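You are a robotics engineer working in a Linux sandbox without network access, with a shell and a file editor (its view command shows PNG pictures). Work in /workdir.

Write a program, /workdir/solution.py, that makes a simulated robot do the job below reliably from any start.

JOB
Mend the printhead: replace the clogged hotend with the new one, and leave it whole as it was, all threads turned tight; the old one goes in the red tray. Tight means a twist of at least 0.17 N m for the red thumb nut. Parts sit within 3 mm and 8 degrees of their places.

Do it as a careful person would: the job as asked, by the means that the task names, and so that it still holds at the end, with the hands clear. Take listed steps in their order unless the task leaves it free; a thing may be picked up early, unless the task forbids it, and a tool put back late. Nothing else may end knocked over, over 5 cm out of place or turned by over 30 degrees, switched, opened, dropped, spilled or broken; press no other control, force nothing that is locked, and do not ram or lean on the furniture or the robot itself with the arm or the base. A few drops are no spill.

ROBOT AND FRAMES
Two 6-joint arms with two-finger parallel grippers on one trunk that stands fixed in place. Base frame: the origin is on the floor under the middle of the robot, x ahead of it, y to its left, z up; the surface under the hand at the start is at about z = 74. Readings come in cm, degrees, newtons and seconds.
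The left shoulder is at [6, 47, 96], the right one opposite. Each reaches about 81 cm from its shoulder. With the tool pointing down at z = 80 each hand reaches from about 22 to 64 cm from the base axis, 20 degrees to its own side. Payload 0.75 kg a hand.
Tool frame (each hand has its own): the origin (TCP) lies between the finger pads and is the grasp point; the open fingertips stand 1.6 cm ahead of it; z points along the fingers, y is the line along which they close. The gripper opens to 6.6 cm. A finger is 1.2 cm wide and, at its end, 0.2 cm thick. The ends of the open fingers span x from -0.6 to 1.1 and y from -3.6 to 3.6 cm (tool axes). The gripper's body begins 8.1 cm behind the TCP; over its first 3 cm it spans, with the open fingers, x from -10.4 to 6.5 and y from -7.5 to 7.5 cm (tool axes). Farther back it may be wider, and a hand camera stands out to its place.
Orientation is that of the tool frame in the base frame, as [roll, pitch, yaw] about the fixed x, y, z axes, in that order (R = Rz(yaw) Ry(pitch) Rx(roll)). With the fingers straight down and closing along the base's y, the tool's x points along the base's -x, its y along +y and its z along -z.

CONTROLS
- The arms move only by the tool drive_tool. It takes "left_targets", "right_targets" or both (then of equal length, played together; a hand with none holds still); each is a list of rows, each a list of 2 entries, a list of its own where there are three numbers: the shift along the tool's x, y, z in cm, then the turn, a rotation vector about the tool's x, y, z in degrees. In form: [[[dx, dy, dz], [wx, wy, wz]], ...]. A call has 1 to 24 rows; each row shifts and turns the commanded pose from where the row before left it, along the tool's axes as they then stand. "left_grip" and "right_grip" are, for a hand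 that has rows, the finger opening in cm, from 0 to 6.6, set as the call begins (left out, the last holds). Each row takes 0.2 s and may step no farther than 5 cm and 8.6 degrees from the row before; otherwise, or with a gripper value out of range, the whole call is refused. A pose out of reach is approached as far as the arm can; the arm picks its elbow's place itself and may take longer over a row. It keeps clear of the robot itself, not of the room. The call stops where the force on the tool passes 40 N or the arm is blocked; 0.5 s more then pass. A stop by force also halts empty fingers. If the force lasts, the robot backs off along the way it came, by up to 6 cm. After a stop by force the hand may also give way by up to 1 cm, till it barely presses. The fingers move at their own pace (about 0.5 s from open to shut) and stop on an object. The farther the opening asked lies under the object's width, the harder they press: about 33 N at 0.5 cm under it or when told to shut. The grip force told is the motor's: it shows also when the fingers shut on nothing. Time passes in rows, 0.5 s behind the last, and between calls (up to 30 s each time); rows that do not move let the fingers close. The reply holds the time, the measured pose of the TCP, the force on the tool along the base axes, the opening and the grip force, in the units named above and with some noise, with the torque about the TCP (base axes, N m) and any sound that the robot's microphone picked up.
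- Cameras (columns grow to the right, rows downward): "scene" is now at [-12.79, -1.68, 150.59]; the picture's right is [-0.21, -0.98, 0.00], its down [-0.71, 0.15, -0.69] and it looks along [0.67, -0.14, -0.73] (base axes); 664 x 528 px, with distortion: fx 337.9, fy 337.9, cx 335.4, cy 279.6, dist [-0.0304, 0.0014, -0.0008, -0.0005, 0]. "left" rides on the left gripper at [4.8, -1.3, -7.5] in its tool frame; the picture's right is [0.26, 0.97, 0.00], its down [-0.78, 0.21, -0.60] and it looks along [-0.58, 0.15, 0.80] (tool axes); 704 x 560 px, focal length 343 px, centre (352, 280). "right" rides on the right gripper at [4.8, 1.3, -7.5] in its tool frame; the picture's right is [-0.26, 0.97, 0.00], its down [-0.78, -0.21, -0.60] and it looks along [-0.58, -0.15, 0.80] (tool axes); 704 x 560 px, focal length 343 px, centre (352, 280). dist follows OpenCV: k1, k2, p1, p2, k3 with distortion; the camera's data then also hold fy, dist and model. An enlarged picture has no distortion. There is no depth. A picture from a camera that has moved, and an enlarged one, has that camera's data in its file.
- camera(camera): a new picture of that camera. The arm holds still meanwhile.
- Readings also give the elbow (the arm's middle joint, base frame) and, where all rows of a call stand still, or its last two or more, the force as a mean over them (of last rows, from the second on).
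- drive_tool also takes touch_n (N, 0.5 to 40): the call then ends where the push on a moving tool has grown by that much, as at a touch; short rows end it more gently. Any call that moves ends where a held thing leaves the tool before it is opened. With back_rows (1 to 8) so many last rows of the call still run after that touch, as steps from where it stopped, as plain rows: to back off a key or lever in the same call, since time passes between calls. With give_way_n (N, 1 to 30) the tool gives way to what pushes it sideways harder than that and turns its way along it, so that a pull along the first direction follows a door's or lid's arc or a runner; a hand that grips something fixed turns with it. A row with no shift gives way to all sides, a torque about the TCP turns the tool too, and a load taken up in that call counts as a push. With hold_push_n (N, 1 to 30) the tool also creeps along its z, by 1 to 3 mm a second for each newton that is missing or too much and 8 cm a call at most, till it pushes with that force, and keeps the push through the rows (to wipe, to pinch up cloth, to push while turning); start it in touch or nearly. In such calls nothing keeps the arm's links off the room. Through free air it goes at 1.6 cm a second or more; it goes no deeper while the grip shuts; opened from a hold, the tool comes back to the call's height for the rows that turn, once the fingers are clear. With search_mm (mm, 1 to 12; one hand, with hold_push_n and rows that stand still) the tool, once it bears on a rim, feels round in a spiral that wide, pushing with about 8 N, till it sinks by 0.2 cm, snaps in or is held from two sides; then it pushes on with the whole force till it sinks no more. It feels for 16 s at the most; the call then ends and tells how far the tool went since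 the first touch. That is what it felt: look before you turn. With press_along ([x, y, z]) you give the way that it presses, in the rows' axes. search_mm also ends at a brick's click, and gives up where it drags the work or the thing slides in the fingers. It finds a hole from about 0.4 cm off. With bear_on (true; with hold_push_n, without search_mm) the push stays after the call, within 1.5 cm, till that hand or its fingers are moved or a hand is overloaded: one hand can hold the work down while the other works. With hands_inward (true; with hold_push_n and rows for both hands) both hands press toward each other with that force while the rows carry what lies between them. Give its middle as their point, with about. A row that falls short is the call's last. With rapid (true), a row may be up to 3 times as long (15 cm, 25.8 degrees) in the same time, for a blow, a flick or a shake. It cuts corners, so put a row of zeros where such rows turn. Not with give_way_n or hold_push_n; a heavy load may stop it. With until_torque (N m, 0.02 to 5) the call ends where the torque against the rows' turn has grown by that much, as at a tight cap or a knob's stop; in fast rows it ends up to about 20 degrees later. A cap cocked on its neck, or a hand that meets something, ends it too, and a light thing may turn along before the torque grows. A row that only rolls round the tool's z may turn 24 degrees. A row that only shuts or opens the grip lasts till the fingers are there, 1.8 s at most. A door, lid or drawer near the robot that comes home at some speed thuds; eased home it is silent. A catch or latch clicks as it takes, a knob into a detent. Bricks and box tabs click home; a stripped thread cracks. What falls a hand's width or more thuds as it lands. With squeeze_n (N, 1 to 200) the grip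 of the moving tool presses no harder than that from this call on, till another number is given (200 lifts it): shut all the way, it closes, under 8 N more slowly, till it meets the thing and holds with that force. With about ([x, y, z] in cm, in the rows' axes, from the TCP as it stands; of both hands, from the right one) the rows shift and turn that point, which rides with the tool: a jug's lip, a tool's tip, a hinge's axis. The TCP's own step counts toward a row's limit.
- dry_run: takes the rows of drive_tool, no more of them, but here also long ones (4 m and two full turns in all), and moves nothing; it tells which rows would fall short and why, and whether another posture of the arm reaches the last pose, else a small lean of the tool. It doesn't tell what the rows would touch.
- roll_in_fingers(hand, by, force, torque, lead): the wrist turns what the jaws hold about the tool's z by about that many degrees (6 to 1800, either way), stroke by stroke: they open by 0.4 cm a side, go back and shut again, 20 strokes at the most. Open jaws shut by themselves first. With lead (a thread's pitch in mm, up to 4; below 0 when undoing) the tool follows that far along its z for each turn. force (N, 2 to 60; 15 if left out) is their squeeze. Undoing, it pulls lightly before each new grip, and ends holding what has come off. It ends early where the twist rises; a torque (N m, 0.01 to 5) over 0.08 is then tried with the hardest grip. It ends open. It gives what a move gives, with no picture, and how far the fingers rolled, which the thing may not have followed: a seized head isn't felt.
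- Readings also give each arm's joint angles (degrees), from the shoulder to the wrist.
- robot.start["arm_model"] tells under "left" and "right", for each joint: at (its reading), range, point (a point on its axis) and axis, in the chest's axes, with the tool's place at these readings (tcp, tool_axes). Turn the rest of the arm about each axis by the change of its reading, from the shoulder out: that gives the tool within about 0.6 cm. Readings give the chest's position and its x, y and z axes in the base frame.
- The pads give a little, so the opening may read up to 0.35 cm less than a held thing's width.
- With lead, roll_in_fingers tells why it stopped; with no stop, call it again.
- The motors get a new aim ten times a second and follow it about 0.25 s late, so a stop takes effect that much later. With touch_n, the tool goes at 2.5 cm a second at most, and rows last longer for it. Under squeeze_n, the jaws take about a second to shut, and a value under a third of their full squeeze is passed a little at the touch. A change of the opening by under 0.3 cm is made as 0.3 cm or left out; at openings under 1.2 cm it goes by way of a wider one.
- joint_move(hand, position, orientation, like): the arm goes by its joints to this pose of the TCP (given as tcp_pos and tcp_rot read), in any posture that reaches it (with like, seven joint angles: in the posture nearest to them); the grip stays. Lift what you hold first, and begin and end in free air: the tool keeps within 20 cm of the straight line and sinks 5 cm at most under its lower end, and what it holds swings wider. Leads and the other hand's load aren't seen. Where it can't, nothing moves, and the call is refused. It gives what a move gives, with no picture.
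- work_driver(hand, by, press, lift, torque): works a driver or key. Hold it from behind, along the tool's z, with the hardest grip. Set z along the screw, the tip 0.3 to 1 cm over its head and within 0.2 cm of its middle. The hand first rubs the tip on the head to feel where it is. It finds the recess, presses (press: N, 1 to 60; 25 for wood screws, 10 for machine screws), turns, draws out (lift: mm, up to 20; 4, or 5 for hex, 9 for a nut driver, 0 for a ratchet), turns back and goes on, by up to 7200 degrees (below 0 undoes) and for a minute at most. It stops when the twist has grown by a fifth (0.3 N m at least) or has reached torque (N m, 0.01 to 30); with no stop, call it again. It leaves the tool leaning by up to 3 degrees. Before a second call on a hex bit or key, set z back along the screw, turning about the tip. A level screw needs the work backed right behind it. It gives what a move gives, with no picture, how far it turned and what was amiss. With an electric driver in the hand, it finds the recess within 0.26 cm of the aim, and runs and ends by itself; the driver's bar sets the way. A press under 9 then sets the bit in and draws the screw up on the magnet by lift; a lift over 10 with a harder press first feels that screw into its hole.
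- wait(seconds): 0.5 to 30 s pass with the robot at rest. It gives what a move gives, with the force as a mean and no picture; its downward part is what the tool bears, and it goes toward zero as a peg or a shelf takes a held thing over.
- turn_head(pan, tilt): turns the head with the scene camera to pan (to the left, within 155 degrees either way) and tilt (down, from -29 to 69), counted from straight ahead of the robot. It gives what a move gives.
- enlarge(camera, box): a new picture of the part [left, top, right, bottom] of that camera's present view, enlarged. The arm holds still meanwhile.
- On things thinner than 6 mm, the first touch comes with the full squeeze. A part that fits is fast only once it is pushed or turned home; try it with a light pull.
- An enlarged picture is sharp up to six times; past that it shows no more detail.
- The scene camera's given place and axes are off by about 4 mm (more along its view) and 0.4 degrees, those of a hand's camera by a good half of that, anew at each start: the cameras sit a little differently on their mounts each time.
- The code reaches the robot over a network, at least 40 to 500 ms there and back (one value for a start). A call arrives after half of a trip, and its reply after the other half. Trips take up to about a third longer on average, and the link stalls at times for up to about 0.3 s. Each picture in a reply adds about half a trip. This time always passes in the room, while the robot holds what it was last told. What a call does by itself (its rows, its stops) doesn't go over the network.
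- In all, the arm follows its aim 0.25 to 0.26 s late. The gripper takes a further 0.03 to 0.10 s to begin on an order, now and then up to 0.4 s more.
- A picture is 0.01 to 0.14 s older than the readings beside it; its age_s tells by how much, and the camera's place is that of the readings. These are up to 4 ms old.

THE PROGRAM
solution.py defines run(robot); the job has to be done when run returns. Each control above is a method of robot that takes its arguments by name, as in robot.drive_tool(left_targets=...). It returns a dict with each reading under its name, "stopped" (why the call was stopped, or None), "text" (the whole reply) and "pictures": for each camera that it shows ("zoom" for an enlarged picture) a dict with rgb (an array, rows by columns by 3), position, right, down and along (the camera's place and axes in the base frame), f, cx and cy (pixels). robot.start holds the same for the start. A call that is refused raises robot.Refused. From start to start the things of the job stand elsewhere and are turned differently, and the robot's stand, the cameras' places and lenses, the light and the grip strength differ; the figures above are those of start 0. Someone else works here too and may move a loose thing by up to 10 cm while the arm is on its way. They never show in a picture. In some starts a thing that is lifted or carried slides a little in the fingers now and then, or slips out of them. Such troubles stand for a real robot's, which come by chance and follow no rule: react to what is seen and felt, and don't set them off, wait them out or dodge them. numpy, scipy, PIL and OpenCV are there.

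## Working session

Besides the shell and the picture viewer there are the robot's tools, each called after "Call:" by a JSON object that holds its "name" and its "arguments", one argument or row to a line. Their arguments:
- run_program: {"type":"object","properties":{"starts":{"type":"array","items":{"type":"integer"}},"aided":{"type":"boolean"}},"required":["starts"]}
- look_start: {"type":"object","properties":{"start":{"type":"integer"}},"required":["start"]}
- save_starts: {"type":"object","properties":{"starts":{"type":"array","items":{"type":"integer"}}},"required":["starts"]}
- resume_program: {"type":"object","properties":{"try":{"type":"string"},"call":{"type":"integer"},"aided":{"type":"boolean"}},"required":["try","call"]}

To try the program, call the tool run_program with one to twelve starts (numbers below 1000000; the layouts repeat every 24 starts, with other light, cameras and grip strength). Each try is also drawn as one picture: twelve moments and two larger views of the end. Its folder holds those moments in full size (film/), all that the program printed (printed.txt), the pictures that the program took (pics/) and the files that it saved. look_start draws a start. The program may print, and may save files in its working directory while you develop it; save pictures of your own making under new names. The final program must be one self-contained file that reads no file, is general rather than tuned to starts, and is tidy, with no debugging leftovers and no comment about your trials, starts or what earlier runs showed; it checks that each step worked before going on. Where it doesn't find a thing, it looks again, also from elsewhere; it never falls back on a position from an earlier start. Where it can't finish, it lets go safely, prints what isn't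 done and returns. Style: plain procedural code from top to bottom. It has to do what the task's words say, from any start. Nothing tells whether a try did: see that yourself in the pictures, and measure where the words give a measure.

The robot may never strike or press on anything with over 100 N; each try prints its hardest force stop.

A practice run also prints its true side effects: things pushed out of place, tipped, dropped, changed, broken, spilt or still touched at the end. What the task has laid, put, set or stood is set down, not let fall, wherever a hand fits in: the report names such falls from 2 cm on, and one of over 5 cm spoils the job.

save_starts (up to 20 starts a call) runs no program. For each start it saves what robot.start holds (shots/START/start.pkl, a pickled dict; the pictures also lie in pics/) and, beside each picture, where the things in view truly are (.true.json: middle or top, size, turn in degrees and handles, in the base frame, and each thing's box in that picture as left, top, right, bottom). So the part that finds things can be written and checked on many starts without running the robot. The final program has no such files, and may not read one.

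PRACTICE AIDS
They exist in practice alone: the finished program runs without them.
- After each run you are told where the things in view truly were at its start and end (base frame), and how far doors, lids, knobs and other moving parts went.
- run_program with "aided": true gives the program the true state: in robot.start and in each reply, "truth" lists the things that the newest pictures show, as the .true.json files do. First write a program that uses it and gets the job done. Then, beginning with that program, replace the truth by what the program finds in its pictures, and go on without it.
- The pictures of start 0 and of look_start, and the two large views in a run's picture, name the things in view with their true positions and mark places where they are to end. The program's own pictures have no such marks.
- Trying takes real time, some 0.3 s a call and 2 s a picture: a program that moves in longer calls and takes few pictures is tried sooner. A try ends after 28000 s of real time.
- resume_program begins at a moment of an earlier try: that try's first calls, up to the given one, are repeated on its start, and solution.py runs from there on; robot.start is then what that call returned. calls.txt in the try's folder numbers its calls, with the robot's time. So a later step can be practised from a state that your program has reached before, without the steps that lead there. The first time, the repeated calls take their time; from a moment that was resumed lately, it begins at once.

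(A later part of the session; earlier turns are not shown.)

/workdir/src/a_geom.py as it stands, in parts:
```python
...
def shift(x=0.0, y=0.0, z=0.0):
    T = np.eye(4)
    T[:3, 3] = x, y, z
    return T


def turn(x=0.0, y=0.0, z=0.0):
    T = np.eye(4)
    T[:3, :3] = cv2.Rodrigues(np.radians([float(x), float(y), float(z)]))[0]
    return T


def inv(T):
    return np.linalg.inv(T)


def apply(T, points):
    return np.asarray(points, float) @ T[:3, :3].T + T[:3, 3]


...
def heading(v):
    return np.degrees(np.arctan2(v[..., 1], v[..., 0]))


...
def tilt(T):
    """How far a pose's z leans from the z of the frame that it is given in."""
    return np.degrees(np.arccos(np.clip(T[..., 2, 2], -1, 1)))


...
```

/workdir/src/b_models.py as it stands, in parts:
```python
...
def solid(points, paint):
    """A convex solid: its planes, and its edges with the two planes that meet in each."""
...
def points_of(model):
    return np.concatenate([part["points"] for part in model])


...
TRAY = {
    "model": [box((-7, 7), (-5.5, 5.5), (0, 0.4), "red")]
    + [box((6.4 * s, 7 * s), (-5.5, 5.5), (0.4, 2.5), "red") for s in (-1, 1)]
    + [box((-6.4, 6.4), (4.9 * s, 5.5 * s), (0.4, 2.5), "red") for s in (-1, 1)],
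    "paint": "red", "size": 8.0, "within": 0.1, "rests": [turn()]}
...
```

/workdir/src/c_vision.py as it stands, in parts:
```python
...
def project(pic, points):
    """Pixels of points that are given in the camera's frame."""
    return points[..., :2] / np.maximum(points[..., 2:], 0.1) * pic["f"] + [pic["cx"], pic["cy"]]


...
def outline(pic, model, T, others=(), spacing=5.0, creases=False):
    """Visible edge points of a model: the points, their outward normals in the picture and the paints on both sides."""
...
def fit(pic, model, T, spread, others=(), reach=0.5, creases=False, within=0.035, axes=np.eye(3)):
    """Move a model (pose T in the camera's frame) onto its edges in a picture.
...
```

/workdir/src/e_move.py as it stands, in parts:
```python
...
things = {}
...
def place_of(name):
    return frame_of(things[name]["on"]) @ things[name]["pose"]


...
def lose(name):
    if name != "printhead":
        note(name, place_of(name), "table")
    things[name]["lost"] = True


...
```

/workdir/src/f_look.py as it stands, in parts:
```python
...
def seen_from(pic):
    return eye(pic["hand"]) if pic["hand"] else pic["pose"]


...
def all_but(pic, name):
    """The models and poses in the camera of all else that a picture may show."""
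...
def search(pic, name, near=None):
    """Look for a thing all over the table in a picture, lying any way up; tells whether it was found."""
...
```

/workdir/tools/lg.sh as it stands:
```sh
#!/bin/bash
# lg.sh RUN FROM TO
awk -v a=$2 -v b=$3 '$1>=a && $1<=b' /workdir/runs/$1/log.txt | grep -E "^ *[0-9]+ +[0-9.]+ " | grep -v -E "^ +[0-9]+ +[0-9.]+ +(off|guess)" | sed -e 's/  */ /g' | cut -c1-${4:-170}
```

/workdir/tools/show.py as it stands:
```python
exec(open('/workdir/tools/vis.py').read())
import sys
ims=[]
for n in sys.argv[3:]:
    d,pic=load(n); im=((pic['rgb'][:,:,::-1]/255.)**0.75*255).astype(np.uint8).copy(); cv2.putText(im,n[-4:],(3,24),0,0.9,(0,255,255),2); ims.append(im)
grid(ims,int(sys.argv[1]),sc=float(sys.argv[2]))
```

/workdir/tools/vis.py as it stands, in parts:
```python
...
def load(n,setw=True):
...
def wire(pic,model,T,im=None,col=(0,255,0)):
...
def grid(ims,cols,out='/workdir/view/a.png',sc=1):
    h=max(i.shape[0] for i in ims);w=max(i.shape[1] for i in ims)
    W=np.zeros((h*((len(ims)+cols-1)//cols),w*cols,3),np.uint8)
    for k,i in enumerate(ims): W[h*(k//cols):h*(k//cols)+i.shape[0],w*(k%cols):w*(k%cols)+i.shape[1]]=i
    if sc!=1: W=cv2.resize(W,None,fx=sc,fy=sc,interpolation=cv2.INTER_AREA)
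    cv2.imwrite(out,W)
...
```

View /workdir/runs/025_start37/film.png

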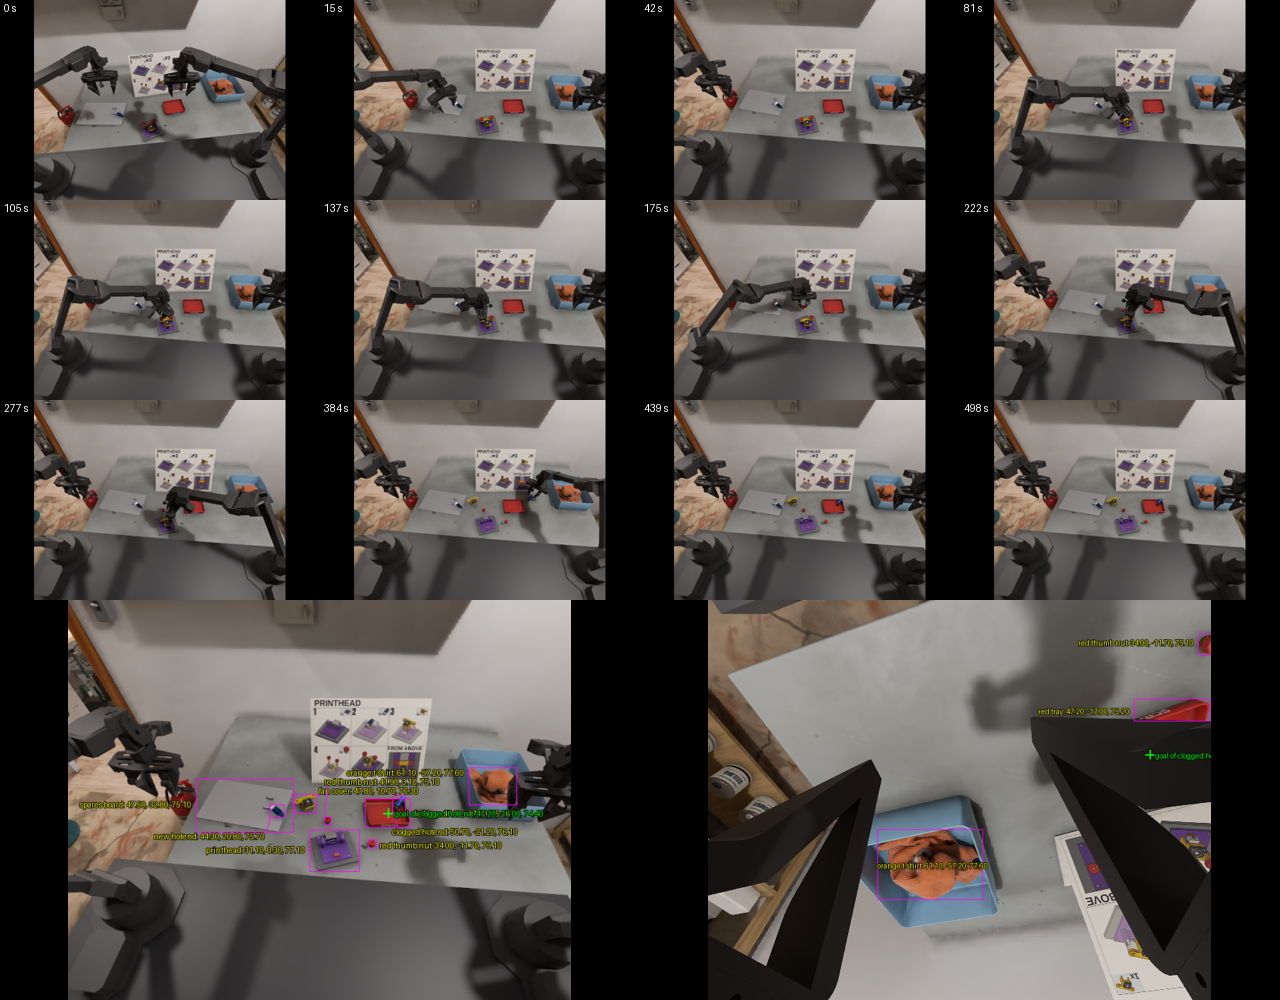

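```bash
cd /workdir && tools/lg.sh 025_start37 1 26 150 | grep -v " off \[" | awk '{if ($3=="guess") {k=$1" "$4; if (c[k]++<3) print} else print}' | head -50; tools/lg.sh 025_start37 176 203 170 | grep -v " off \[" | tail -30
```

```text
 1 2.3 l 8 pos [ 28.18 41.98 102.2 ] spin 12 F [5.5, -0.3, 1.8] Tz 0.00 gap 6.60 0N 
 2 4.6 r 8 pos [ 27.63 -41.87 102.5 ] spin 13 F [4.7, 0.5, 3.2] Tz 0.01 gap 6.60 0N 
 5 6.0 [p001]
 8 8.8 [p002]
 9 11.6 l 6 {'left_grip': 6.6} pos [25.55 31.98 91.76] spin 5 F [-2.6, 1.3, 1.9] Tz 0.05 gap 6.60 0N 
 10 11.6 [p003]
 11 15.4 l 13 {'left_grip': 6.6} pos [30.34 21.91 91.48] spin 84 F [-5.4, 4.3, 0.5] Tz -0.12 gap 6.60 0N 
 12 15.4 [p004]
 13 21.4 l 25 {'left_grip': 6.6} pos [34.22 37.79 92.11] spin -75 F [6.3, -3.0, -0.8] Tz 0.06 gap 6.60 0N 
 14 22.4 l 25 {'left_grip': 6.6} pos [34.38 38.46 92.1 ] spin -82 F [5.3, -2.3, -0.6] Tz 0.07 gap 6.60 0N 
 15 22.4 [p005]
 16 26.5 l 14 {'left_grip': 6.6} pos [26.88 14.86 91.59] spin 4 F [-2.4, 6.3, -0.6] Tz -0.01 gap 6.60 0N 
 17 26.5 [p006]
 18 30.3 l 13 {'left_grip': 6.6} pos [28.26 3.98 91.6 ] spin 83 F [-4.4, 7.7, -0.1] Tz -0.05 gap 6.60 0N 
 19 30.3 [p007]
 20 36.3 l 25 {'left_grip': 6.6} pos [37.04 17.06 91.84] spin -74 F [6.1, -7.5, -0.1] Tz 0.07 gap 6.60 0N 
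 21 37.3 l 25 {'left_grip': 6.6} pos [37.46 17.62 91.88] spin -82 F [6.6, -7.2, -0.6] Tz 0.07 gap 6.60 0N 
 22 37.3 [p008]
 23 42.3 l 19 pos [ 27.94 41.83 102.05] spin 13 F [4.6, -1.3, 1.8] Tz -0.01 gap 6.60 0N 
 24 45.1 r 10 {'right_grip': 6.6} pos [ 26.68 -19.54 90.98] spin 4 F [-4.0, -6.0, -0.6] Tz -0.02 gap 6.60 0N 
 25 45.1 [p009]
 25 45.1 == checkpoint step1 cpu 3 find the things
 26 46.6 r 1 {'right_grip': 6.6} pos [ 26.73 -19.49 90.97] spin 4 F [-4.5, -5.1, -0.9] Tz -0.07 gap 6.60 0N 
 182 340.4 l 11 pos [ 27.57 42.04 101.68] spin 13 F [4.6, -1.7, 0.6] Tz -0.03 gap 4.45 0N 
 183 344.5 r 17 {'right_grip': 6.6} pos [30.03 -0.23 83.76] spin 46 F [-4.8, -9.5, 1.2] Tz -0.02 gap 6.60 0N 
 184 344.5 [p045]
 184 344.5 measure printhead printhead 0.88 innov [ 0.19 -0.03 0.04 -0.01 0.04 1.42] [31.05 0.01 74.04]
 184 344.5 measure old hotend printhead 0.68 innov [ 0.02 0.02 0.01 2.37 -3.24 1.23] ('home', [0.02, 0.02, 0.01, 2.37, -3.24, 1.23])
 185 346.6 r 1 {'right_grip': 3.1} pos [30.08 0. 81.82] spin 45 F [-0.4, 2.9, 3.7] Tz -0.06 gap 3.09 0N 
 186 346.6 [p046]
 186 346.6 measure printhead printhead 0.88 innov [ 0.03 -0.02 0. -0.09 0.15 0.17] [31.13 0.16 74. ]
 186 346.6 measure old hotend printhead 0.70 innov [-0.03 -0.01 -0. -1.9 4.11 -1.27] ('home', [-0.01, 0.01, 0.0, 0.47, 0.88, -0.01])
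 187 348.1 r 1 pos [30.56 -0.44 80.63] spin 43 F [1.5, 1.7, 2.7] Tz 0.01 gap 3.09 0N 
 188 349.0 r 1 pos [30.07 -0.2 80.72] spin 43 F [5.8, 9.1, -2.1] Tz 0.01 gap 3.09 0N 
 189 350.8 r 5 pos [29.97 -0.17 78.59] spin 43 F [-0.4, -1.4, 2.4] Tz -0.06 gap 3.09 0N 
 190 351.7 r 1 pos [30.11 -0.07 78.51] spin 43 F [-5.0, -9.2, 1.6] Tz -0.01 gap 3.09 0N 
 191 352.7 r 1 pos [30.13 -0.03 78.46] spin 43 F [-4.7, -8.3, 2.0] Tz 0.01 gap 3.09 0N 
 192 353.6 r 1 pos [30.31 -0.07 78.56] spin 43 F [-1.3, -1.2, -4.0] Tz -0.02 gap 3.09 0N 
 193 354.7 r 1 pos [30.43 0.1 78.71] spin 43 F [-1.2, -1.9, 0.5] Tz 0.00 gap 3.09 0N 
 194 355.8 r 1 {'squeeze_n': 200, 'right_grip': 0.0} pos [30.47 0.06 78.71] spin 44 F [0.7, 1.8, 1.0] Tz -0.04 gap 2.07 33N 
 195 357.2 r 3 pos [30.46 0.12 79.25] spin 43 F [0.2, 1.2, -5.4] Tz -0.01 gap 2.07 33N 
 196 358.9 r 5 pos [30.47 0.24 81.62] spin 43 F [-0.4, 0.5, -5.0] Tz -0.03 gap 2.07 33N 
 197 358.9 [p047]
 197 358.9 measure old hotend right 0.86 innov [-0.13 0.13 0.06 0.16 -0.48 -2.07] ('home', [-0.33, 0.08, 2.93, 0.64, 0.55, -1.97])
 198 360.9 r 3 pos [30.44 0.21 83.8 ] spin 43 F [-0.3, -0.8, -4.6] Tz 0.00 gap 2.07 34N 
 199 363.6 r 10 pos [ 46.3 -18.72 83.86] spin 42 F [-8.1, -5.2, -0.3] Tz 0.01 gap 2.07 33N 
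 200 364.6 r 1 pos [ 46.55 -18.79 80.86] spin 42 F [-4.9, -3.4, 1.1] Tz -0.04 gap 2.07 33N 
 201 364.6 [p048]
 201 364.6 measure tray table 0.01 innov [ 0. -0.02 -0.02 -0.11 0.92 -0.28] [ 46.43 -18.68 73.98]
 201 364.6 measure tray table 0.65 innov [ 0.18 0.01 0.03 -0.17 -0.12 -0. ] [ 47. -15.38 74.03]
 201 364.6 MISHAP the tray is not where it was Traceback (most recent call last):
 202 367.1 r 4 pos [ 46.69 -18.79 82.89] spin 42 F [-0.4, -0.8, -5.2] Tz -0.01 gap 2.07 33N 
 203 369.1 r 6 pos [ 56.73 -29.56 81.34] spin 48 F [-10.7, -4.1, 0.4] Tz 0.01 gap 2.07 33N 
```

```bash
cd /workdir && sed -n 1,40p runs/025_start37/log.txt | grep "guess\|\[p" | cut -c1-130; cat src/c_vision.py; python3 tools/show.py 2 0.9 025_start37/p001 025_start37/p054
```

```text
   5    6.0 [p001]
   5    6.0   guess printhead [30.54  0.86 73.9 ] -73.55 0.09 0.78 0.91
   5    6.0   guess printhead [30.51  0.88 73.92] -73.02 0.41 0.78 0.90
   5    6.0   guess printhead [30.47  0.69 74.  ] -88.60 0.11 0.50 0.32
   5    6.0   guess tray [ 46.57 -16.17  73.9 ] 101.09 1.47 0.91 0.38
   5    6.0   guess tray [ 46.57 -16.16  73.9 ] -79.04 1.51 0.91 0.40
   5    6.0   guess tray [ 46.54 -16.14  73.93] 90.30 0.84 0.91 0.43
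   5    6.0   guess new hotend [44.35 21.31 75.09] 141.53 0.14 0.88 0.86
   5    6.0   guess new hotend [44.25 21.34 75.1 ] 154.25 0.12 0.75 0.73
   5    6.0   guess new hotend [43.22 19.95 75.12] -41.48 0.11 0.70 0.61
   5    6.0   guess new hotend [44.34 21.27 75.09] 140.56 16.96 0.87 0.96
   5    6.0   guess new hotend [44.19 21.36 75.1 ] 153.57 16.99 0.77 0.70
   5    6.0   guess new hotend [43.09 19.97 75.11] -42.78 16.94 0.68 0.55
   5    6.0   guess new hotend [44.36 21.28 75.09] 140.92 16.94 0.88 0.91
   5    6.0   guess new hotend [44.18 21.31 75.09] 157.77 16.94 0.72 0.63
   5    6.0   guess new hotend [43.14 19.97 75.11] -43.68 17.04 0.67 0.53
   5    6.0   guess new hotend [44.29 21.24 75.18] 139.97 29.96 0.88 1.00
   5    6.0   guess new hotend [43.19 19.93 75.21] -41.49 30.01 0.67 0.50
   5    6.0   guess new hotend [44.18 21.4  75.2 ] 152.93 29.97 0.79 0.68
   5    6.0   guess new hotend [44.27 21.26 75.18] 140.23 30.01 0.88 0.86
   5    6.0   guess new hotend [43.09 19.83 75.2 ] -40.41 30.00 0.73 0.57
   5    6.0   guess new hotend [43.27 19.49 75.17] -21.43 30.01 0.70 0.31
   5    6.0   guess new hotend [44.33 21.29 75.09] -146.59 89.96 0.88 0.90
   5    6.0   guess new hotend [44.19 21.38 75.1 ] 56.14 90.03 0.77 0.78
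   5    6.0   guess new hotend [43.17 19.93 75.11] -169.83 90.07 0.72 0.67
   5    6.0   guess new hotend [44.31 21.3  75.08] 66.63 89.97 0.87 0.96
   5    6.0   guess new hotend [44.27 21.32 75.11] -109.94 90.01 0.72 0.64
   5    6.0   guess new hotend [43.22 19.86 75.11] 43.81 89.99 0.72 0.46
   8    8.8 [p002]
   8    8.8   guess tray [ 46.56 -16.15  73.9 ] 100.96 1.43 0.91 0.40
   8    8.8   guess tray [ 46.56 -16.11  73.9 ] -79.38 1.47 0.91 0.38
   8    8.8   guess tray [ 46.52 -16.09  73.93] 89.66 0.65 0.90 0.42
  10   11.6 [p003]

# ---------------------------------------------------------------- pictures

HUES = {"red": (3, 13, 0.22), "yellow": (45, 12, 0.28), "blue": (221, 22, 0.22), "purple": (272, 24, 0.12)}
PAINTS = list(HUES) + ["plain", "dot", "hole", "finger", "base", "unsure"]
NOTHING = len(PAINTS)


def camera_pose(pic):
    T = np.eye(4)
    T[:3, :3] = Rotation.from_matrix(np.array([pic["right"], pic["down"], pic["along"]]).T).as_matrix()
    T[:3, 3] = pic["position"]
    return T


def project(pic, points):
    """Pixels of points that are given in the camera's frame."""
    return points[..., :2] / np.maximum(points[..., 2:], 0.1) * pic["f"] + [pic["cx"], pic["cy"]]


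def rays(pic, pixels):
    flat = (np.asarray(pixels, float) - [pic["cx"], pic["cy"]]) / pic["f"]
    return np.concatenate([flat, np.ones_like(flat[..., :1])], axis=-1)


def prepare(pic):
    """Add to a picture its smoothed colours and, for each paint, how much every pixel looks like it."""
    if "dist" in pic:
        K = np.array([[pic["f"], 0, pic["cx"]], [0, pic["f"], pic["cy"]], [0, 0, 1]])
        pic = dict(pic, rgb=cv2.undistort(pic["rgb"], K, np.array(pic["dist"], float)))
    rgb = cv2.GaussianBlur(pic["rgb"].astype(np.float32) / 255, (0, 0), 0.8)
    hue = cv2.cvtColor(rgb, cv2.COLOR_RGB2HSV)[..., 0]
    top = rgb.max(2)
    saturation = (top - rgb.min(2)) / (top + 0.06)
    maps = [np.clip((saturation - least) / 0.14, 0, 1) * np.clip(3 - 2 * np.abs(wrap(hue - middle)) / width, 0, 1)
            for middle, width, least in HUES.values()]
    return dict(pic, smooth=np.sqrt(rgb), paint=np.dstack(maps).astype(np.float32), pose=camera_pose(pic))


def sample(image, pixels):
    pixels = pixels.astype(np.float32)
    return cv2.remap(image, pixels[..., 0], pixels[..., 1], cv2.INTER_LINEAR, borderMode=cv2.BORDER_REPLICATE)


def in_picture(pic, pixels, margin=0):
    rows, columns = pic["rgb"].shape[:2]
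    return (pixels >= margin).all(-1) & (pixels[..., 0] < columns - margin) & (pixels[..., 1] < rows - margin)


def cast(scene, directions):
    """Depth, paint and owner of what rays from the camera meet first; scene lists (model, pose in the camera)."""
    depth = np.full(len(directions), np.inf)
    paint = np.full(len(directions), NOTHING)
    owner = np.full(len(directions), -1)
    for number, (model, T) in enumerate(scene):
        eye, ways = inv(T)[:3, 3], directions @ T[:3, :3]
        units = ways / np.linalg.norm(ways, axis=1, keepdims=True)
        for part in model:
            to_middle = part["middle"] - eye
            near = np.flatnonzero(to_middle @ to_middle - (units @ to_middle) ** 2 < part["radius"] ** 2)
            if not len(near):
                continue
            slope = ways[near] @ part["planes"][:, :3].T + 1e-12
            t = -(part["planes"][:, :3] @ eye + part["planes"][:, 3]) / slope
            enter, leave = np.where(slope < 0, t, 0).max(1), np.where(slope > 0, t, np.inf).min(1)
            hit = (enter < leave) & (enter < depth[near])
            depth[near[hit]], paint[near[hit]], owner[near[hit]] = enter[hit], PAINTS.index(part["paint"]), number
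    return depth, paint, owner


def outline(pic, model, T, others=(), spacing=5.0, creases=False):
    """Visible edge points of a model: the points, their outward normals in the picture and the paints on both sides."""
    eye = np.r_[inv(T)[:3, 3], 1]
    points, ways, middles = [], [], []
    for part in model:
        e = part["edges"]
        front = np.c_[e[:, 6:10] @ eye > 0, e[:, 10:14] @ eye > 0]
        e = e[front.any(1) if creases and len(e) == 12 else front[:, 0] != front[:, 1]]
        ends = [project(pic, apply(T, e[:, k:k + 3])) for k in (0, 3)]
        run = np.r_[0, np.cumsum(np.minimum(np.linalg.norm(ends[1] - ends[0], axis=1), 1500) + 1e-6)]
        at = np.arange(spacing / 2, run[-1], spacing)
        k = np.searchsorted(run, at) - 1
        way = e[k, 3:6] - e[k, :3]
        points.append(e[k, :3] + way * ((at - run[k]) / (run[k + 1] - run[k]))[:, None])
        ways.append(way / np.linalg.norm(way, axis=1, keepdims=True))
        middles.append(np.tile(part["points"].mean(0), (len(k), 1)))
    points, ways, middles = map(np.concatenate, (points, ways, middles))
    seen = apply(T, points)
    pixels = project(pic, seen)
    keep = in_picture(pic, pixels, 4) & (seen[:, 2] > 1)
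    points, ways, middles, seen, pixels = points[keep], ways[keep], middles[keep], seen[keep], pixels[keep]
    normals = (project(pic, apply(T, points + 0.01 * ways)) - pixels)[:, ::-1] * [1, -1]
    normals /= np.linalg.norm(normals, axis=1, keepdims=True) + 1e-12
    normals *= np.sign(((pixels - project(pic, apply(T, middles))) * normals).sum(1, keepdims=True))
    scene = [(model, T)] + list(others)
    depth, paint, owner = (v.reshape(4, -1) for v in cast(
        scene, rays(pic, np.concatenate([pixels + normals * step for step in (-0.2, 0.2, -2, 2)]))))
    keep = (depth[1] > seen[:, 2] - 0.03 - 3 * seen[:, 2] / pic["f"]) & (owner[0] == 0) & (paint[0] == paint[2])
    keep &= (paint[1] == paint[3]) & ~np.isin(paint[0], [PAINTS.index("unsure"), PAINTS.index("base")])
    keep &= (paint[1] != PAINTS.index("unsure")) | ((owner[1] > 0) & (depth[1] > seen[:, 2]))
    keep &= (paint[1] != PAINTS.index("finger")) | (owner[1] == 0)
    keep &= (paint[0] != paint[1]) | (creases & (paint[0] == PAINTS.index("plain")))
    return points[keep], normals[keep], paint[0, keep], paint[1, keep]


def find_edges(pic, pixels, normals, inner, outer, reach):
    """For each edge point, how far along its normal the picture has that edge, and how clear it is."""
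    steps = np.arange(-reach - 3, reach + 4)
    line = pixels[:, None] + normals[:, None] * steps[:, None]
    colour, paint = sample(pic["smooth"], line), sample(pic["paint"], line)
    paint = np.concatenate([paint, np.zeros(paint.shape[:2] + (NOTHING + 1 - len(HUES),))], axis=2)
    index = np.arange(len(pixels))
    which = paint[index, :, inner] - paint[index, :, outer]
    change = np.linalg.norm(colour[:, 2:] - colour[:, :-2], axis=2)
    step = (which[:, :-6] + which[:, 1:-5] - which[:, 5:-1] - which[:, 6:]) / 2
    brighter = (colour[:, 5:-1] - colour[:, 1:-5]).mean(2)
    dark = np.isin(inner, [PAINTS.index("hole"), PAINTS.index("finger")])[:, None]
    coloured = ((inner < len(HUES)) | (outer < len(HUES)))[:, None]
    light = (inner == PAINTS.index("dot"))[:, None]
    fits = np.where(dark, brighter / 0.08, np.where(coloured, step / 0.7, np.where(light, -brighter, abs(brighter)) / 0.08))
    mirrored = (np.isin(inner, [PAINTS.index("blue"), PAINTS.index("plain")]) & (outer == PAINTS.index("red")))[:, None]
    fits = np.where(mirrored, np.maximum(fits, abs(brighter) / 0.08), fits)
    middle = change[:, 2:-2]
    peak = (middle >= change[:, 1:-3]) & (middle >= change[:, 3:-1]) & in_picture(pic, line[:, 3:-3], 2)
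    clear = np.clip(fits, 0, 1) * middle / (middle + 0.04) * peak
    best = np.argmax(clear * (1 - 0.5 * (steps[3:-3] / (reach + 1)) ** 2), axis=1)
    before, at, after = (change[index, best + k] for k in (1, 2, 3))
    fraction = np.clip((before - after) / (2 * np.minimum(before - 2 * at + after, -1e-6)), -0.5, 0.5)
    return best - reach + fraction, clear[index, best]


def fit(pic, model, T, spread, others=(), reach=0.5, creases=False, within=0.035, axes=np.eye(3)):
    """Move a model (pose T in the camera's frame) onto its edges in a picture.

    spread tells how far each of its six coordinates may change (along axes, if they are not its own), reach how far to search and within how exact it is.
    Returns the pose, the share of the expected edge points that were found, and what they tell of each coordinate.
    """
    prior, scale = T, pic["f"] / max(T[2, 3], 4)
    axes = np.kron(np.eye(2), axes)
    stiffness = axes.T @ np.diag(1 / np.square(spread)) @ axes
    least = max(4.0, 2 * (within - 0.02) * scale)
    window = float(np.clip(reach * scale, least, 70))
    for _ in range(14):
        points, normals, inner, outer = outline(pic, model, T, others, 4 + window / 8, creases)
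        if len(points) < 12:
            return T, 0.0, np.zeros((6, 6))
        pixels = project(pic, apply(T, points))
        offset, clear = find_edges(pic, pixels, normals, inner, outer, int(window))
        found = pixels + normals * offset[:, None]
        slopes = np.stack([((project(pic, apply(nudge(T, step), points)) - pixels) * normals).sum(1) * 1000
                           for step in np.eye(6) / 1000], axis=1)
        width = max(window / 3, 1.0)
        for _ in range(4):
            miss = ((found - project(pic, apply(T, points))) * normals).sum(1)
            weight = clear * (clear > 0.12) / (1 + (miss / width) ** 2) ** 2 / (2 * width) ** 2
            T = nudge(T, np.linalg.solve(slopes.T @ (slopes * weight[:, None]) + stiffness,
                                         slopes.T @ (weight * miss) - stiffness @ gap_between(prior, T)))
        miss = ((found - project(pic, apply(T, points))) * normals).sum(1)
        good = (clear > 0.12) & (abs(miss) < max(1.5, within * scale))
        moved = np.abs(project(pic, apply(T, points)) - pixels).max()
        if window <= least and moved < 0.4:
            break
        window = max(least, min(window, max(window * 0.55, moved)))
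    return T, float(good.mean()), slopes[good].T @ slopes[good] / 4
```

View /workdir/view/a.png

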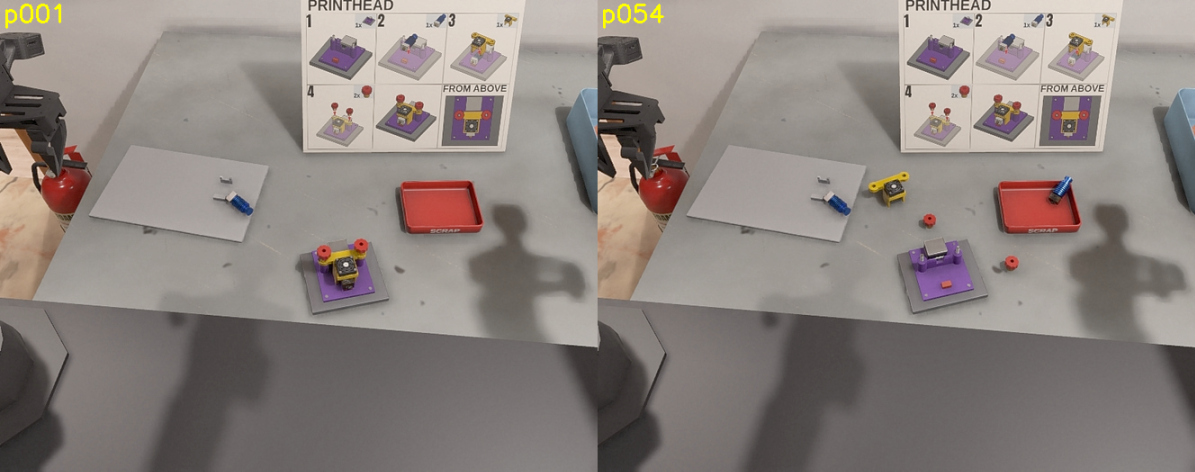

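```bash
cd /workdir && cat tools/vis.py | head -70; cat > /tmp/t.py <<'EOF'
exec(open('/workdir/tools/vis.py').read())
d,pic=load('025_start37/p001')
cam=seen_from(pic); print(pic['f'],pic['rgb'].shape)
ims=[]
for yaw in (100,96,90,80):
    g=shift(46.57,-16.16,74)@turn(z=yaw)
    T,share,_=fit(pic,TRAY['model'],inv(cam)@g,[1,1,0.4,3,3,12],[],0.8,False,TRAY['within'],g[:3,:3])
    P=cam@T; print(yaw,P[:3,3],heading(P[:3,0]),tilt(P),share)
    pts,n,i,o=outline(pic,TRAY['model'],T,[],4)
    px=project(pic,apply(T,pts)); im=pic['rgb'][:,:,::-1].copy()
    x0,y0=px.min(0).astype(int)-12; x1,y1=px.max(0).astype(int)+12
    im=cv2.resize(im[y0:y1,x0:x1],None,fx=5,fy=5,interpolation=cv2.INTER_CUBIC)
    for p in px: cv2.circle(im,tuple(((p-[x0,y0]+0.5)*5).astype(int).tolist()),2,(0,255,0),-1)
    ims.append(cv2.resize(im,(560,420)))
grid(ims,2,sc=1)
EOF
python3 /tmp/t.py
```

```text
import sys,pickle,numpy as np,cv2,glob
for f in sorted(glob.glob('/workdir/src/[a-z]_*.py')): exec(compile(open(f).read(),f,'exec'))
def log(*a): print(*[("%.2f" % v if isinstance(v, (float, np.floating)) else v) for v in a])
def load(n,setw=True):
    d=pickle.load(open(n if n.endswith('.pkl') else glob.glob('/workdir/runs/'+n+'.pkl')[0],'rb'))
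    p=dict(d['pic'])
    if 'png' in p: p['rgb']=cv2.imdecode(p.pop('png'),1)
    if 'hand' not in p: p['hand']=d['hand'] if d['hand'] in SIDE else None
    if setw:
        w=d['world']
        for h in SIDE: w[h].setdefault('lens',dict(rgb=(560,704,3),f=342.9,cx=352,cy=280))
        set_world(w,d.get('things',{}))
    return d,prepare(p)
def draw(pic,items,out=None,sc=1,gamma=0.8,creases=False):
    im=((pic['rgb'][:,:,::-1]/255.)**gamma*255).astype(np.uint8).copy()
    if sc!=1: im=cv2.resize(im,None,fx=sc,fy=sc,interpolation=cv2.INTER_CUBIC)
    for model,T,others in items:
        P,n,i,o=outline(pic,model,T,others,4,creases or model is HOTEND['model'])
        if not len(P): continue
        u=project(pic,apply(T,P)); off,cl=find_edges(pic,u,n,i,o,4)
        for a,b,c in zip(u,off,cl):
            cv2.circle(im,tuple(np.round((a+0.5)*sc*16-8).astype(int)),14,(0,255,0) if abs(b)<1.5 and c>0.12 else (255,255,0) if c>0.12 else (255,0,255),-1,cv2.LINE_AA,4)
    if out: cv2.imwrite(out,im)
    return im
def draw_things(pic,names=None,**k):
    names=names or [n for n in things if not things[n]['lost']]
    it=[]
    for n in names:
        T=inv(seen_from(pic))@place_of(n); o=all_but(pic,n)
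        if n=='printhead': o=o+[(KINDS[m]['model'],T@things[m]['pose']) for m in on_printhead()]
        it.append((KINDS[n]['model'],T,o))
    return draw(pic,it,**k)
def wire(pic,model,T,im=None,col=(0,255,0)):
    if im is None: im=((pic['rgb'][:,:,::-1]/255.)**0.7*255).astype(np.uint8).copy()
    eye=np.r_[inv(T)[:3,3],1]
    for p in model:
        e=p['edges']; fr=np.c_[e[:,6:10]@eye>0,e[:,10:14]@eye>0]; e=e[fr.any(1) if len(e)<=18 else fr[:,0]!=fr[:,1]]
        for x in e:
            X=apply(T,x[:6].reshape(2,3))
            if (X[:,2]>0.5).all():
                u=project(pic,X); cv2.line(im,tuple((u[0]*16).astype(int)),tuple((u[1]*16).astype(int)),col,1,cv2.LINE_AA,4)
    return im
def grid(ims,cols,out='/workdir/view/a.png',sc=1):
    h=max(i.shape[0] for i in ims);w=max(i.shape[1] for i in ims)
    W=np.zeros((h*((len(ims)+cols-1)//cols),w*cols,3),np.uint8)
    for k,i in enumerate(ims): W[h*(k//cols):h*(k//cols)+i.shape[0],w*(k%cols):w*(k%cols)+i.shape[1]]=i
    if sc!=1: W=cv2.resize(W,None,fx=sc,fy=sc,interpolation=cv2.INTER_AREA)
    cv2.imwrite(out,W)
def truth_of(s):
    import json
    t=json.load(open('/workdir/shots/%d/pics/000_scene.true.json'%(s%24)))
    return t['things'] if isinstance(t,dict) else t
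def fresh():
    things.clear()
    for name in KINDS: things[name]={"on":"printhead","pose":HOMES.get(name,np.eye(4)),"lost":False}
    for name in ("tray","new hotend"): things[name]["on"]="table"
    for name in ("printhead","tray","new hotend"): things[name].update(pose=np.eye(4),lost=True)
def load_ck(run,name):
    n,c,w,t=pickle.load(open(glob.glob('/workdir/runs/%s*/ck_%s.pkl'%(run,name))[0],'rb')); set_world(w,t)
564.3 (524, 664, 3)
100 [ 46.54 -16.14  73.92] 100.97976994221953 1.3262741225985915 0.36923076923076925
96 [ 46.22 -16.4   73.92] 95.89584094252422 0.6361594302302718 0.4393939393939394
90 [ 46.54 -16.18  73.92] 91.35005080935989 1.1701362795496288 0.4307692307692308
80 [ 46.51 -16.15  73.94] 90.42555788996926 0.9277710599822742 0.4307692307692308
```

View /workdir/view/a.png

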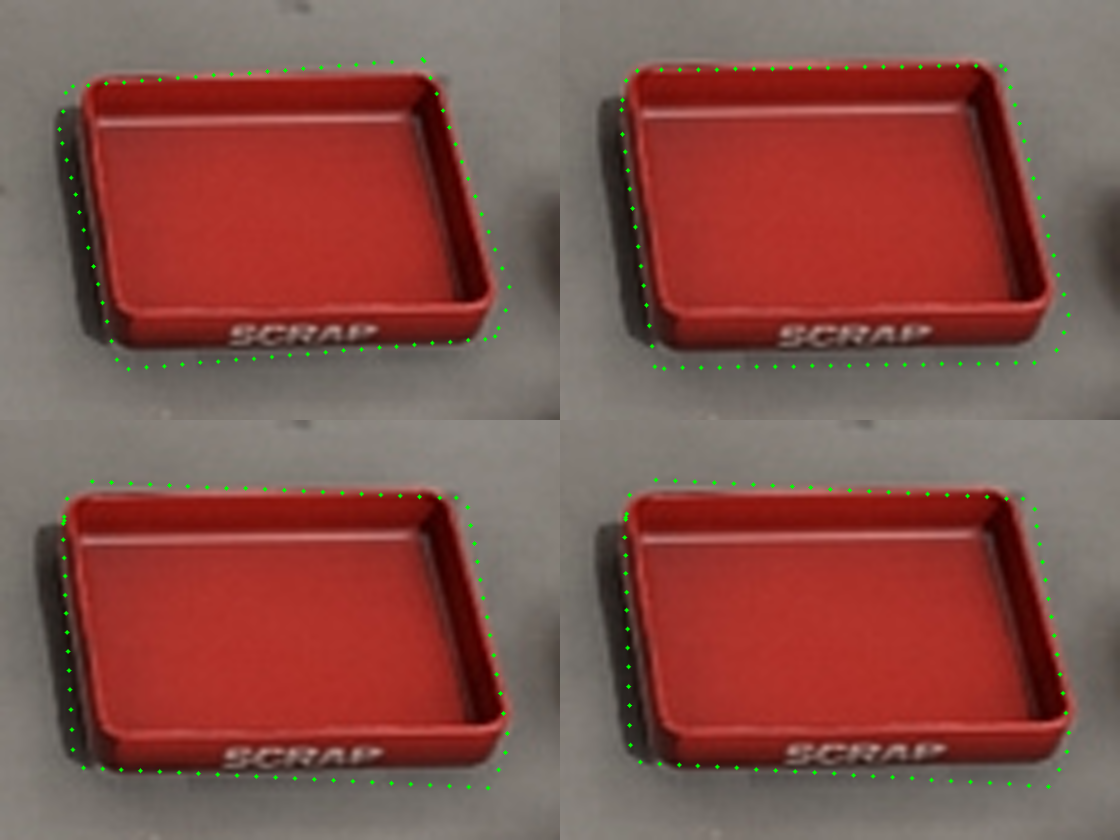

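```bash
cd /workdir && for r in runs/02[3-5]_*; do echo -n "$r: "; grep "guess tray" $r/log.txt | head -3 | awk '{print $NF}' | tr '\n' ' '; grep "measure tray" $r/log.txt | head -3 | sed 's/.*table \([0-9.]*\) .*\[\([^[]*\)\]$/\1 [\2]/' | tr '\n' ' '; echo; done; cat > /tmp/t.py <<'EOF'
exec(open('/workdir/tools/vis.py').read())
ims=[]
for n in ('025_start37/p048','025_start44/p037','025_start38/p001','025_start44/p001'):
    d,pic=load(n)
    if things['tray']['lost']:
        search(pic,'tray')
    else:
        lose('tray'); search(pic,'tray')
    T=inv(seen_from(pic))@place_of('tray')
    im=wire(pic,TRAY['model'],T)
    if not pic['hand']:
        px=project(pic,apply(T,points_of(TRAY['model']))); x0,y0=px.min(0).astype(int)-12; x1,y1=px.max(0).astype(int)+12
        im=cv2.resize(im[y0:y1,x0:x1],(600,450),interpolation=cv2.INTER_CUBIC)
    ims.append(im)
grid(ims,2,sc=0.9)
EOF
python3 /tmp/t.py
```

```text
runs/023_start21: 0.87 0.83 0.87 0.81 [ 43.27 -15.4   73.73] 1.00 [ 43.16 -15.41  73.79] 
runs/023_start26: 0.81 0.87 0.82 0.83 [ 46.95 -11.63  73.93] 0.89 [ 46.65 -11.75  73.83] 
runs/023_start28: 0.71 0.71 0.70 0.71 [ 50.52 -22.61  73.74] 0.91 [ 50.33 -22.71  73.73] 
runs/023_start29: 0.62 0.54 0.44 0.76 [ 55.12 -11.17  74.05] 0.85 [ 55.25 -11.27  73.69] 
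runs/024_start30: 0.82 0.83 0.80 0.80 [ 47.86 -18.08  73.71] 1.00 [ 47.69 -18.21  73.87] 
runs/024_start31: 0.46 0.55 0.60 0.67 [39.2  -8.6  73.72] 0.91 [39.08 -8.3  73.86] 0.86 [39.08 -8.37 73.9 ] 
runs/024_start33: 0.91 0.84 0.87 0.80 [52.34 -9.54 73.78] 0.92 [52.2  -9.62 73.87] 
runs/024_start35: 0.74 0.69 0.73 0.89 [ 44.21 -11.15  73.58] 0.97 [ 43.64 -11.78  73.87] 
runs/024_start36: 0.72 0.77 0.74 0.81 [56.28 -8.1  73.76] 0.96 [56.   -7.91 74.07] 
runs/025_start37: 0.38 0.40 0.43 0.01 [ 46.43 -18.68  73.98] 0.65 [ 47.   -15.38  74.03] 
runs/025_start38: 0.81 0.75 0.78 0.77 [ 49.88 -19.82  73.72] 0.88 [ 49.65 -19.85  73.85] 
runs/025_start39: 0.86 0.83 0.86 0.77 [ 44.1  -13.28  73.9 ] 0.95 [ 43.97 -13.21  74.02] 
runs/025_start40: 0.63 0.53 0.34 0.80 [ 51.88 -17.91  74.02] 0.97 [ 51.75 -17.95  74.01] 
runs/025_start41: 0.67 0.68 0.41 0.75 [ 51.12 -18.42  73.71] 0.93 [ 50.96 -18.41  73.84] 
runs/025_start42: 0.88 0.85 0.87 0.88 [ 42.45 -11.24  73.8 ] 0.84 [ 42.55 -11.13  74.01] 
runs/025_start43: 0.51 0.42 0.42 0.80 [ 45.7  -12.71  73.95] 0.87 [ 45.55 -12.64  73.91] 
runs/025_start44: 0.66 0.55 0.60 0.91 [ 45.31 -12.69  73.69] 
  guess tray [ 46.95 -15.03  74.03] 96.87 0.49 0.76 0.62
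  guess tray [ 46.98 -15.2   74.03] -83.13 0.26 0.75 0.64
  guess tray [ 46.93 -15.19  74.15] 41.04 0.39 0.69 0.08
  guess tray [ 45.31 -12.69  73.68] 55.55 1.29 0.98 0.91
  guess tray [ 45.31 -12.69  73.68] -124.45 1.29 0.98 0.91
  guess tray [ 45.31 -12.69  73.68] 55.54 1.31 0.98 0.90
  guess tray [ 49.67 -19.69  73.83] 77.21 3.54 0.92 0.78
  guess tray [ 49.67 -19.77  73.81] -102.74 3.45 0.93 0.83
  guess tray [ 49.63 -19.72  73.84] 75.47 2.88 0.91 0.71
  guess tray [ 45.38 -12.72  73.84] 56.44 2.64 0.93 0.66
  guess tray [ 45.35 -12.71  73.84] -123.72 2.47 0.93 0.55
  guess tray [ 45.25 -12.83  73.83] 53.16 2.38 0.93 0.60
```

View /workdir/view/a.png

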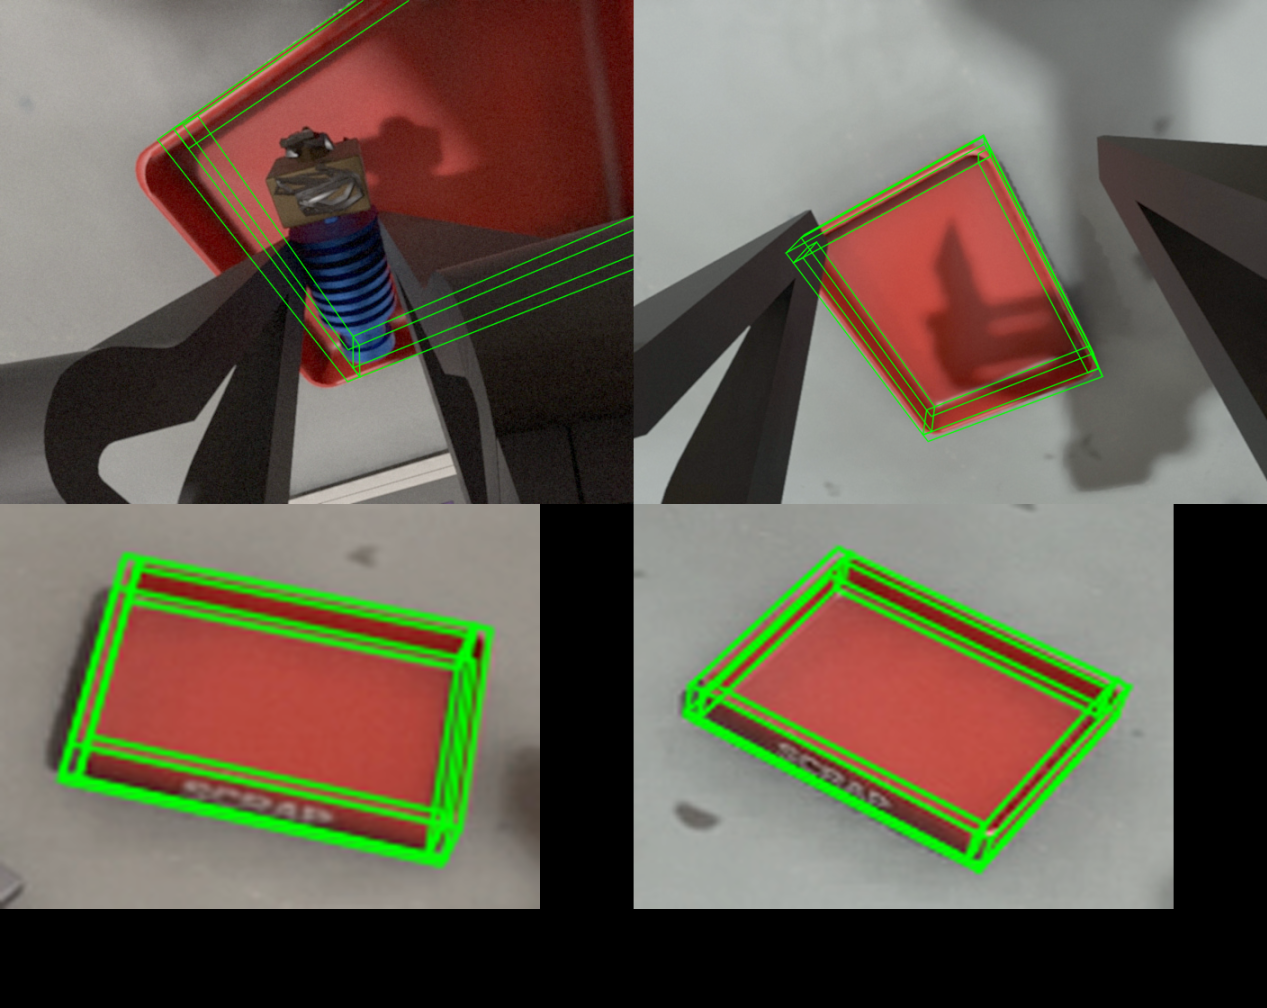

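```bash
cd /workdir && cat > /tmp/t.py <<'EOF'
exec(open('/workdir/tools/vis.py').read())
import re,itertools
from multiprocessing import Pool
L=log
def log(*a): pass
data=[]
for r in sorted(glob.glob('/workdir/runs/02[3-5]_*')):
    p=None; names=['p001']
    for l in open(r+'/log.txt'):
        m=re.search(r'\[(p\d+)\]',l)
        if m: p=m.group(1)
        if 'measure tray' in l and len(names)==1: names.append(p)
    for n in names:
        d,pic=load(r+'/'+n+'.pkl')
        tr=[t for t in (d['truth'] or []) if t['name']=='red tray' and 'middle' in t]
        if n!='p001':
            lose('tray')
            if not search(pic,'tray'): continue
            P=place_of('tray')
        else:
            if not tr: continue
            t=tr[0]; P=shift(*t['middle'][:2],74)@turn(z=t.get('turn_deg',t.get('turn')))
        data.append((r[-8:]+n,pic,inv(seen_from(pic))@P,all_but(pic,'tray') if pic['hand'] else []))
print(len(data))
def model(a,b,t,h,r):
    pts=[(sx*(a-r-k+r*np.cos(u)),sy*(b-r-k+r*np.sin(u)),z) for sx in(-1,1) for sy in (-1,1) for u in np.radians([0,30,60,90]) for z,k in ((0,t),(h,0))]
    return [solid(pts,'red')]
def score(p):
    m=model(*p); s=[[],[]]
    for n,pic,T,o in data:
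        T2,sh,_=fit(pic,m,T,[1,1,0.1,1,1,5],o,0.8,False,0.06)
        s[bool(pic['hand'])].append(sh)
    return p,np.mean(s[0]),np.min(s[0]),np.mean(s[1]),np.min(s[1])
ps=[(7-d,5.5-d,t,h,r) for d in (0,0.1,0.2) for t in (0,0.2,0.4) for h in (2.3,2.5) for r in (0.9,)]
with Pool(8) as P:
    for x in sorted(P.map(score,ps),key=lambda x:-x[1]-x[3])[:10]: print(x[0],np.round(x[1:],2))
EOF
nproc; time OMP_NUM_THREADS=1 python3 /tmp/t.py
```

```text
2
17
numpy/_core/fromnumeric.py:3860: RuntimeWarning: Mean of empty slice.
  return _methods._mean(a, axis=axis, dtype=dtype,
numpy/_core/_methods.py:144: RuntimeWarning: invalid value encountered in scalar divide
  ret = ret.dtype.type(ret / rcount)
numpy/_core/fromnumeric.py:3860: RuntimeWarning: Mean of empty slice.
  return _methods._mean(a, axis=axis, dtype=dtype,
numpy/_core/_methods.py:144: RuntimeWarning: invalid value encountered in scalar divide
  ret = ret.dtype.type(ret / rcount)
numpy/_core/fromnumeric.py:3860: RuntimeWarning: Mean of empty slice.
  return _methods._mean(a, axis=axis, dtype=dtype,
numpy/_core/_methods.py:144: RuntimeWarning: invalid value encountered in scalar divide
  ret = ret.dtype.type(ret / rcount)
numpy/_core/fromnumeric.py:3860: RuntimeWarning: Mean of empty slice.
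  return _methods._mean(a, axis=axis, dtype=dtype,
numpy/_core/_methods.py:144: RuntimeWarning: invalid value encountered in scalar divide
  ret = ret.dtype.type(ret / rcount)
numpy/_core/fromnumeric.py:3860: RuntimeWarning: Mean of empty slice.
  return _methods._mean(a, axis=axis, dtype=dtype,
numpy/_core/_methods.py:144: RuntimeWarning: invalid value encountered in scalar divide
  ret = ret.dtype.type(ret / rcount)
numpy/_core/fromnumeric.py:3860: RuntimeWarning: Mean of empty slice.
  return _methods._mean(a, axis=axis, dtype=dtype,
numpy/_core/_methods.py:144: RuntimeWarning: invalid value encountered in scalar divide
  ret = ret.dtype.type(ret / rcount)
numpy/_core/fromnumeric.py:3860: RuntimeWarning: Mean of empty slice.
  return _methods._mean(a, axis=axis, dtype=dtype,
numpy/_core/_methods.py:144: RuntimeWarning: invalid value encountered in scalar divide
  ret = ret.dtype.type(ret / rcount)
numpy/_core/fromnumeric.py:3860: RuntimeWarning: Mean of empty slice.
  return _methods._mean(a, axis=axis, dtype=dtype,
numpy/_core/_methods.py:144: RuntimeWarning: invalid value encountered in scalar divide
  ret = ret.dtype.type(ret / rcount)
multiprocessing.pool.RemoteTraceback: 
"""
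Traceback (most recent call last):
  File "/tmp/t.py", line 33, in score
    return p,np.mean(s[0]),np.min(s[0]),np.mean(s[1]),np.min(s[1])
                           ~~~~~~^^^^^^
ValueError: zero-size array to reduction operation minimum which has no identity
"""

The above exception was the direct cause of the following exception:

Traceback (most recent call last):
  File "/tmp/t.py", line 36, in <module>
    for x in sorted(P.map(score,ps),key=lambda x:-x[1]-x[3])[:10]: print(x[0],np.round(x[1:],2))
                    ~~~~~^^^^^^^^^^
ValueError: zero-size array to reduction operation minimum which has no identity

real	0m7.702s
user	0m9.563s
sys	0m0.446s
```

```bash
cd /workdir && python3 - <<'EOF'
import re
s=open('/tmp/t.py').read()
s=s.replace("""        if n!='p001':
            lose('tray')
            if not search(pic,'tray'): continue
            P=place_of('tray')
        else:
            if not tr: continue
            t=tr[0]; P=shift(*t['middle'][:2],74)@turn(z=t.get('turn_deg',t.get('turn')))
""","""        lose('tray')
        if not search(pic,'tray'):
            if n!='p001': continue
            P=shift(46.5,-16.2,74)@turn(z=96)
        else: P=place_of('tray')
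""").replace("Pool(8)","Pool(2)").replace("        tr=[t for t in (d['truth'] or []) if t['name']=='red tray' and 'middle' in t]\n","")
open('/tmp/t.py','w').write(s)
EOF
time OMP_NUM_THREADS=1 python3 /tmp/t.py 2>&1 | tail -12
```

```text
34
(7, 5.5, 0.2, 2.3, 0.9) [0.87 0.8  0.81 0.64]
(6.9, 5.4, 0.2, 2.5, 0.9) [0.87 0.69 0.77 0.53]
(7, 5.5, 0.4, 2.5, 0.9) [0.84 0.71 0.79 0.64]
(7, 5.5, 0.4, 2.3, 0.9) [0.86 0.79 0.76 0.64]
(7, 5.5, 0.2, 2.5, 0.9) [0.78 0.44 0.81 0.64]
(6.9, 5.4, 0.4, 2.5, 0.9) [0.87 0.8  0.7  0.46]
(6.9, 5.4, 0, 2.3, 0.9) [0.87 0.74 0.69 0.51]
(6.9, 5.4, 0, 2.5, 0.9) [0.8  0.55 0.74 0.53]
(6.8, 5.3, 0, 2.5, 0.9) [0.88 0.82 0.65 0.51]
(7, 5.5, 0, 2.3, 0.9) [0.73 0.48 0.78 0.63]
real	0m9.272s
user	0m11.318s
sys	0m0.399s
```

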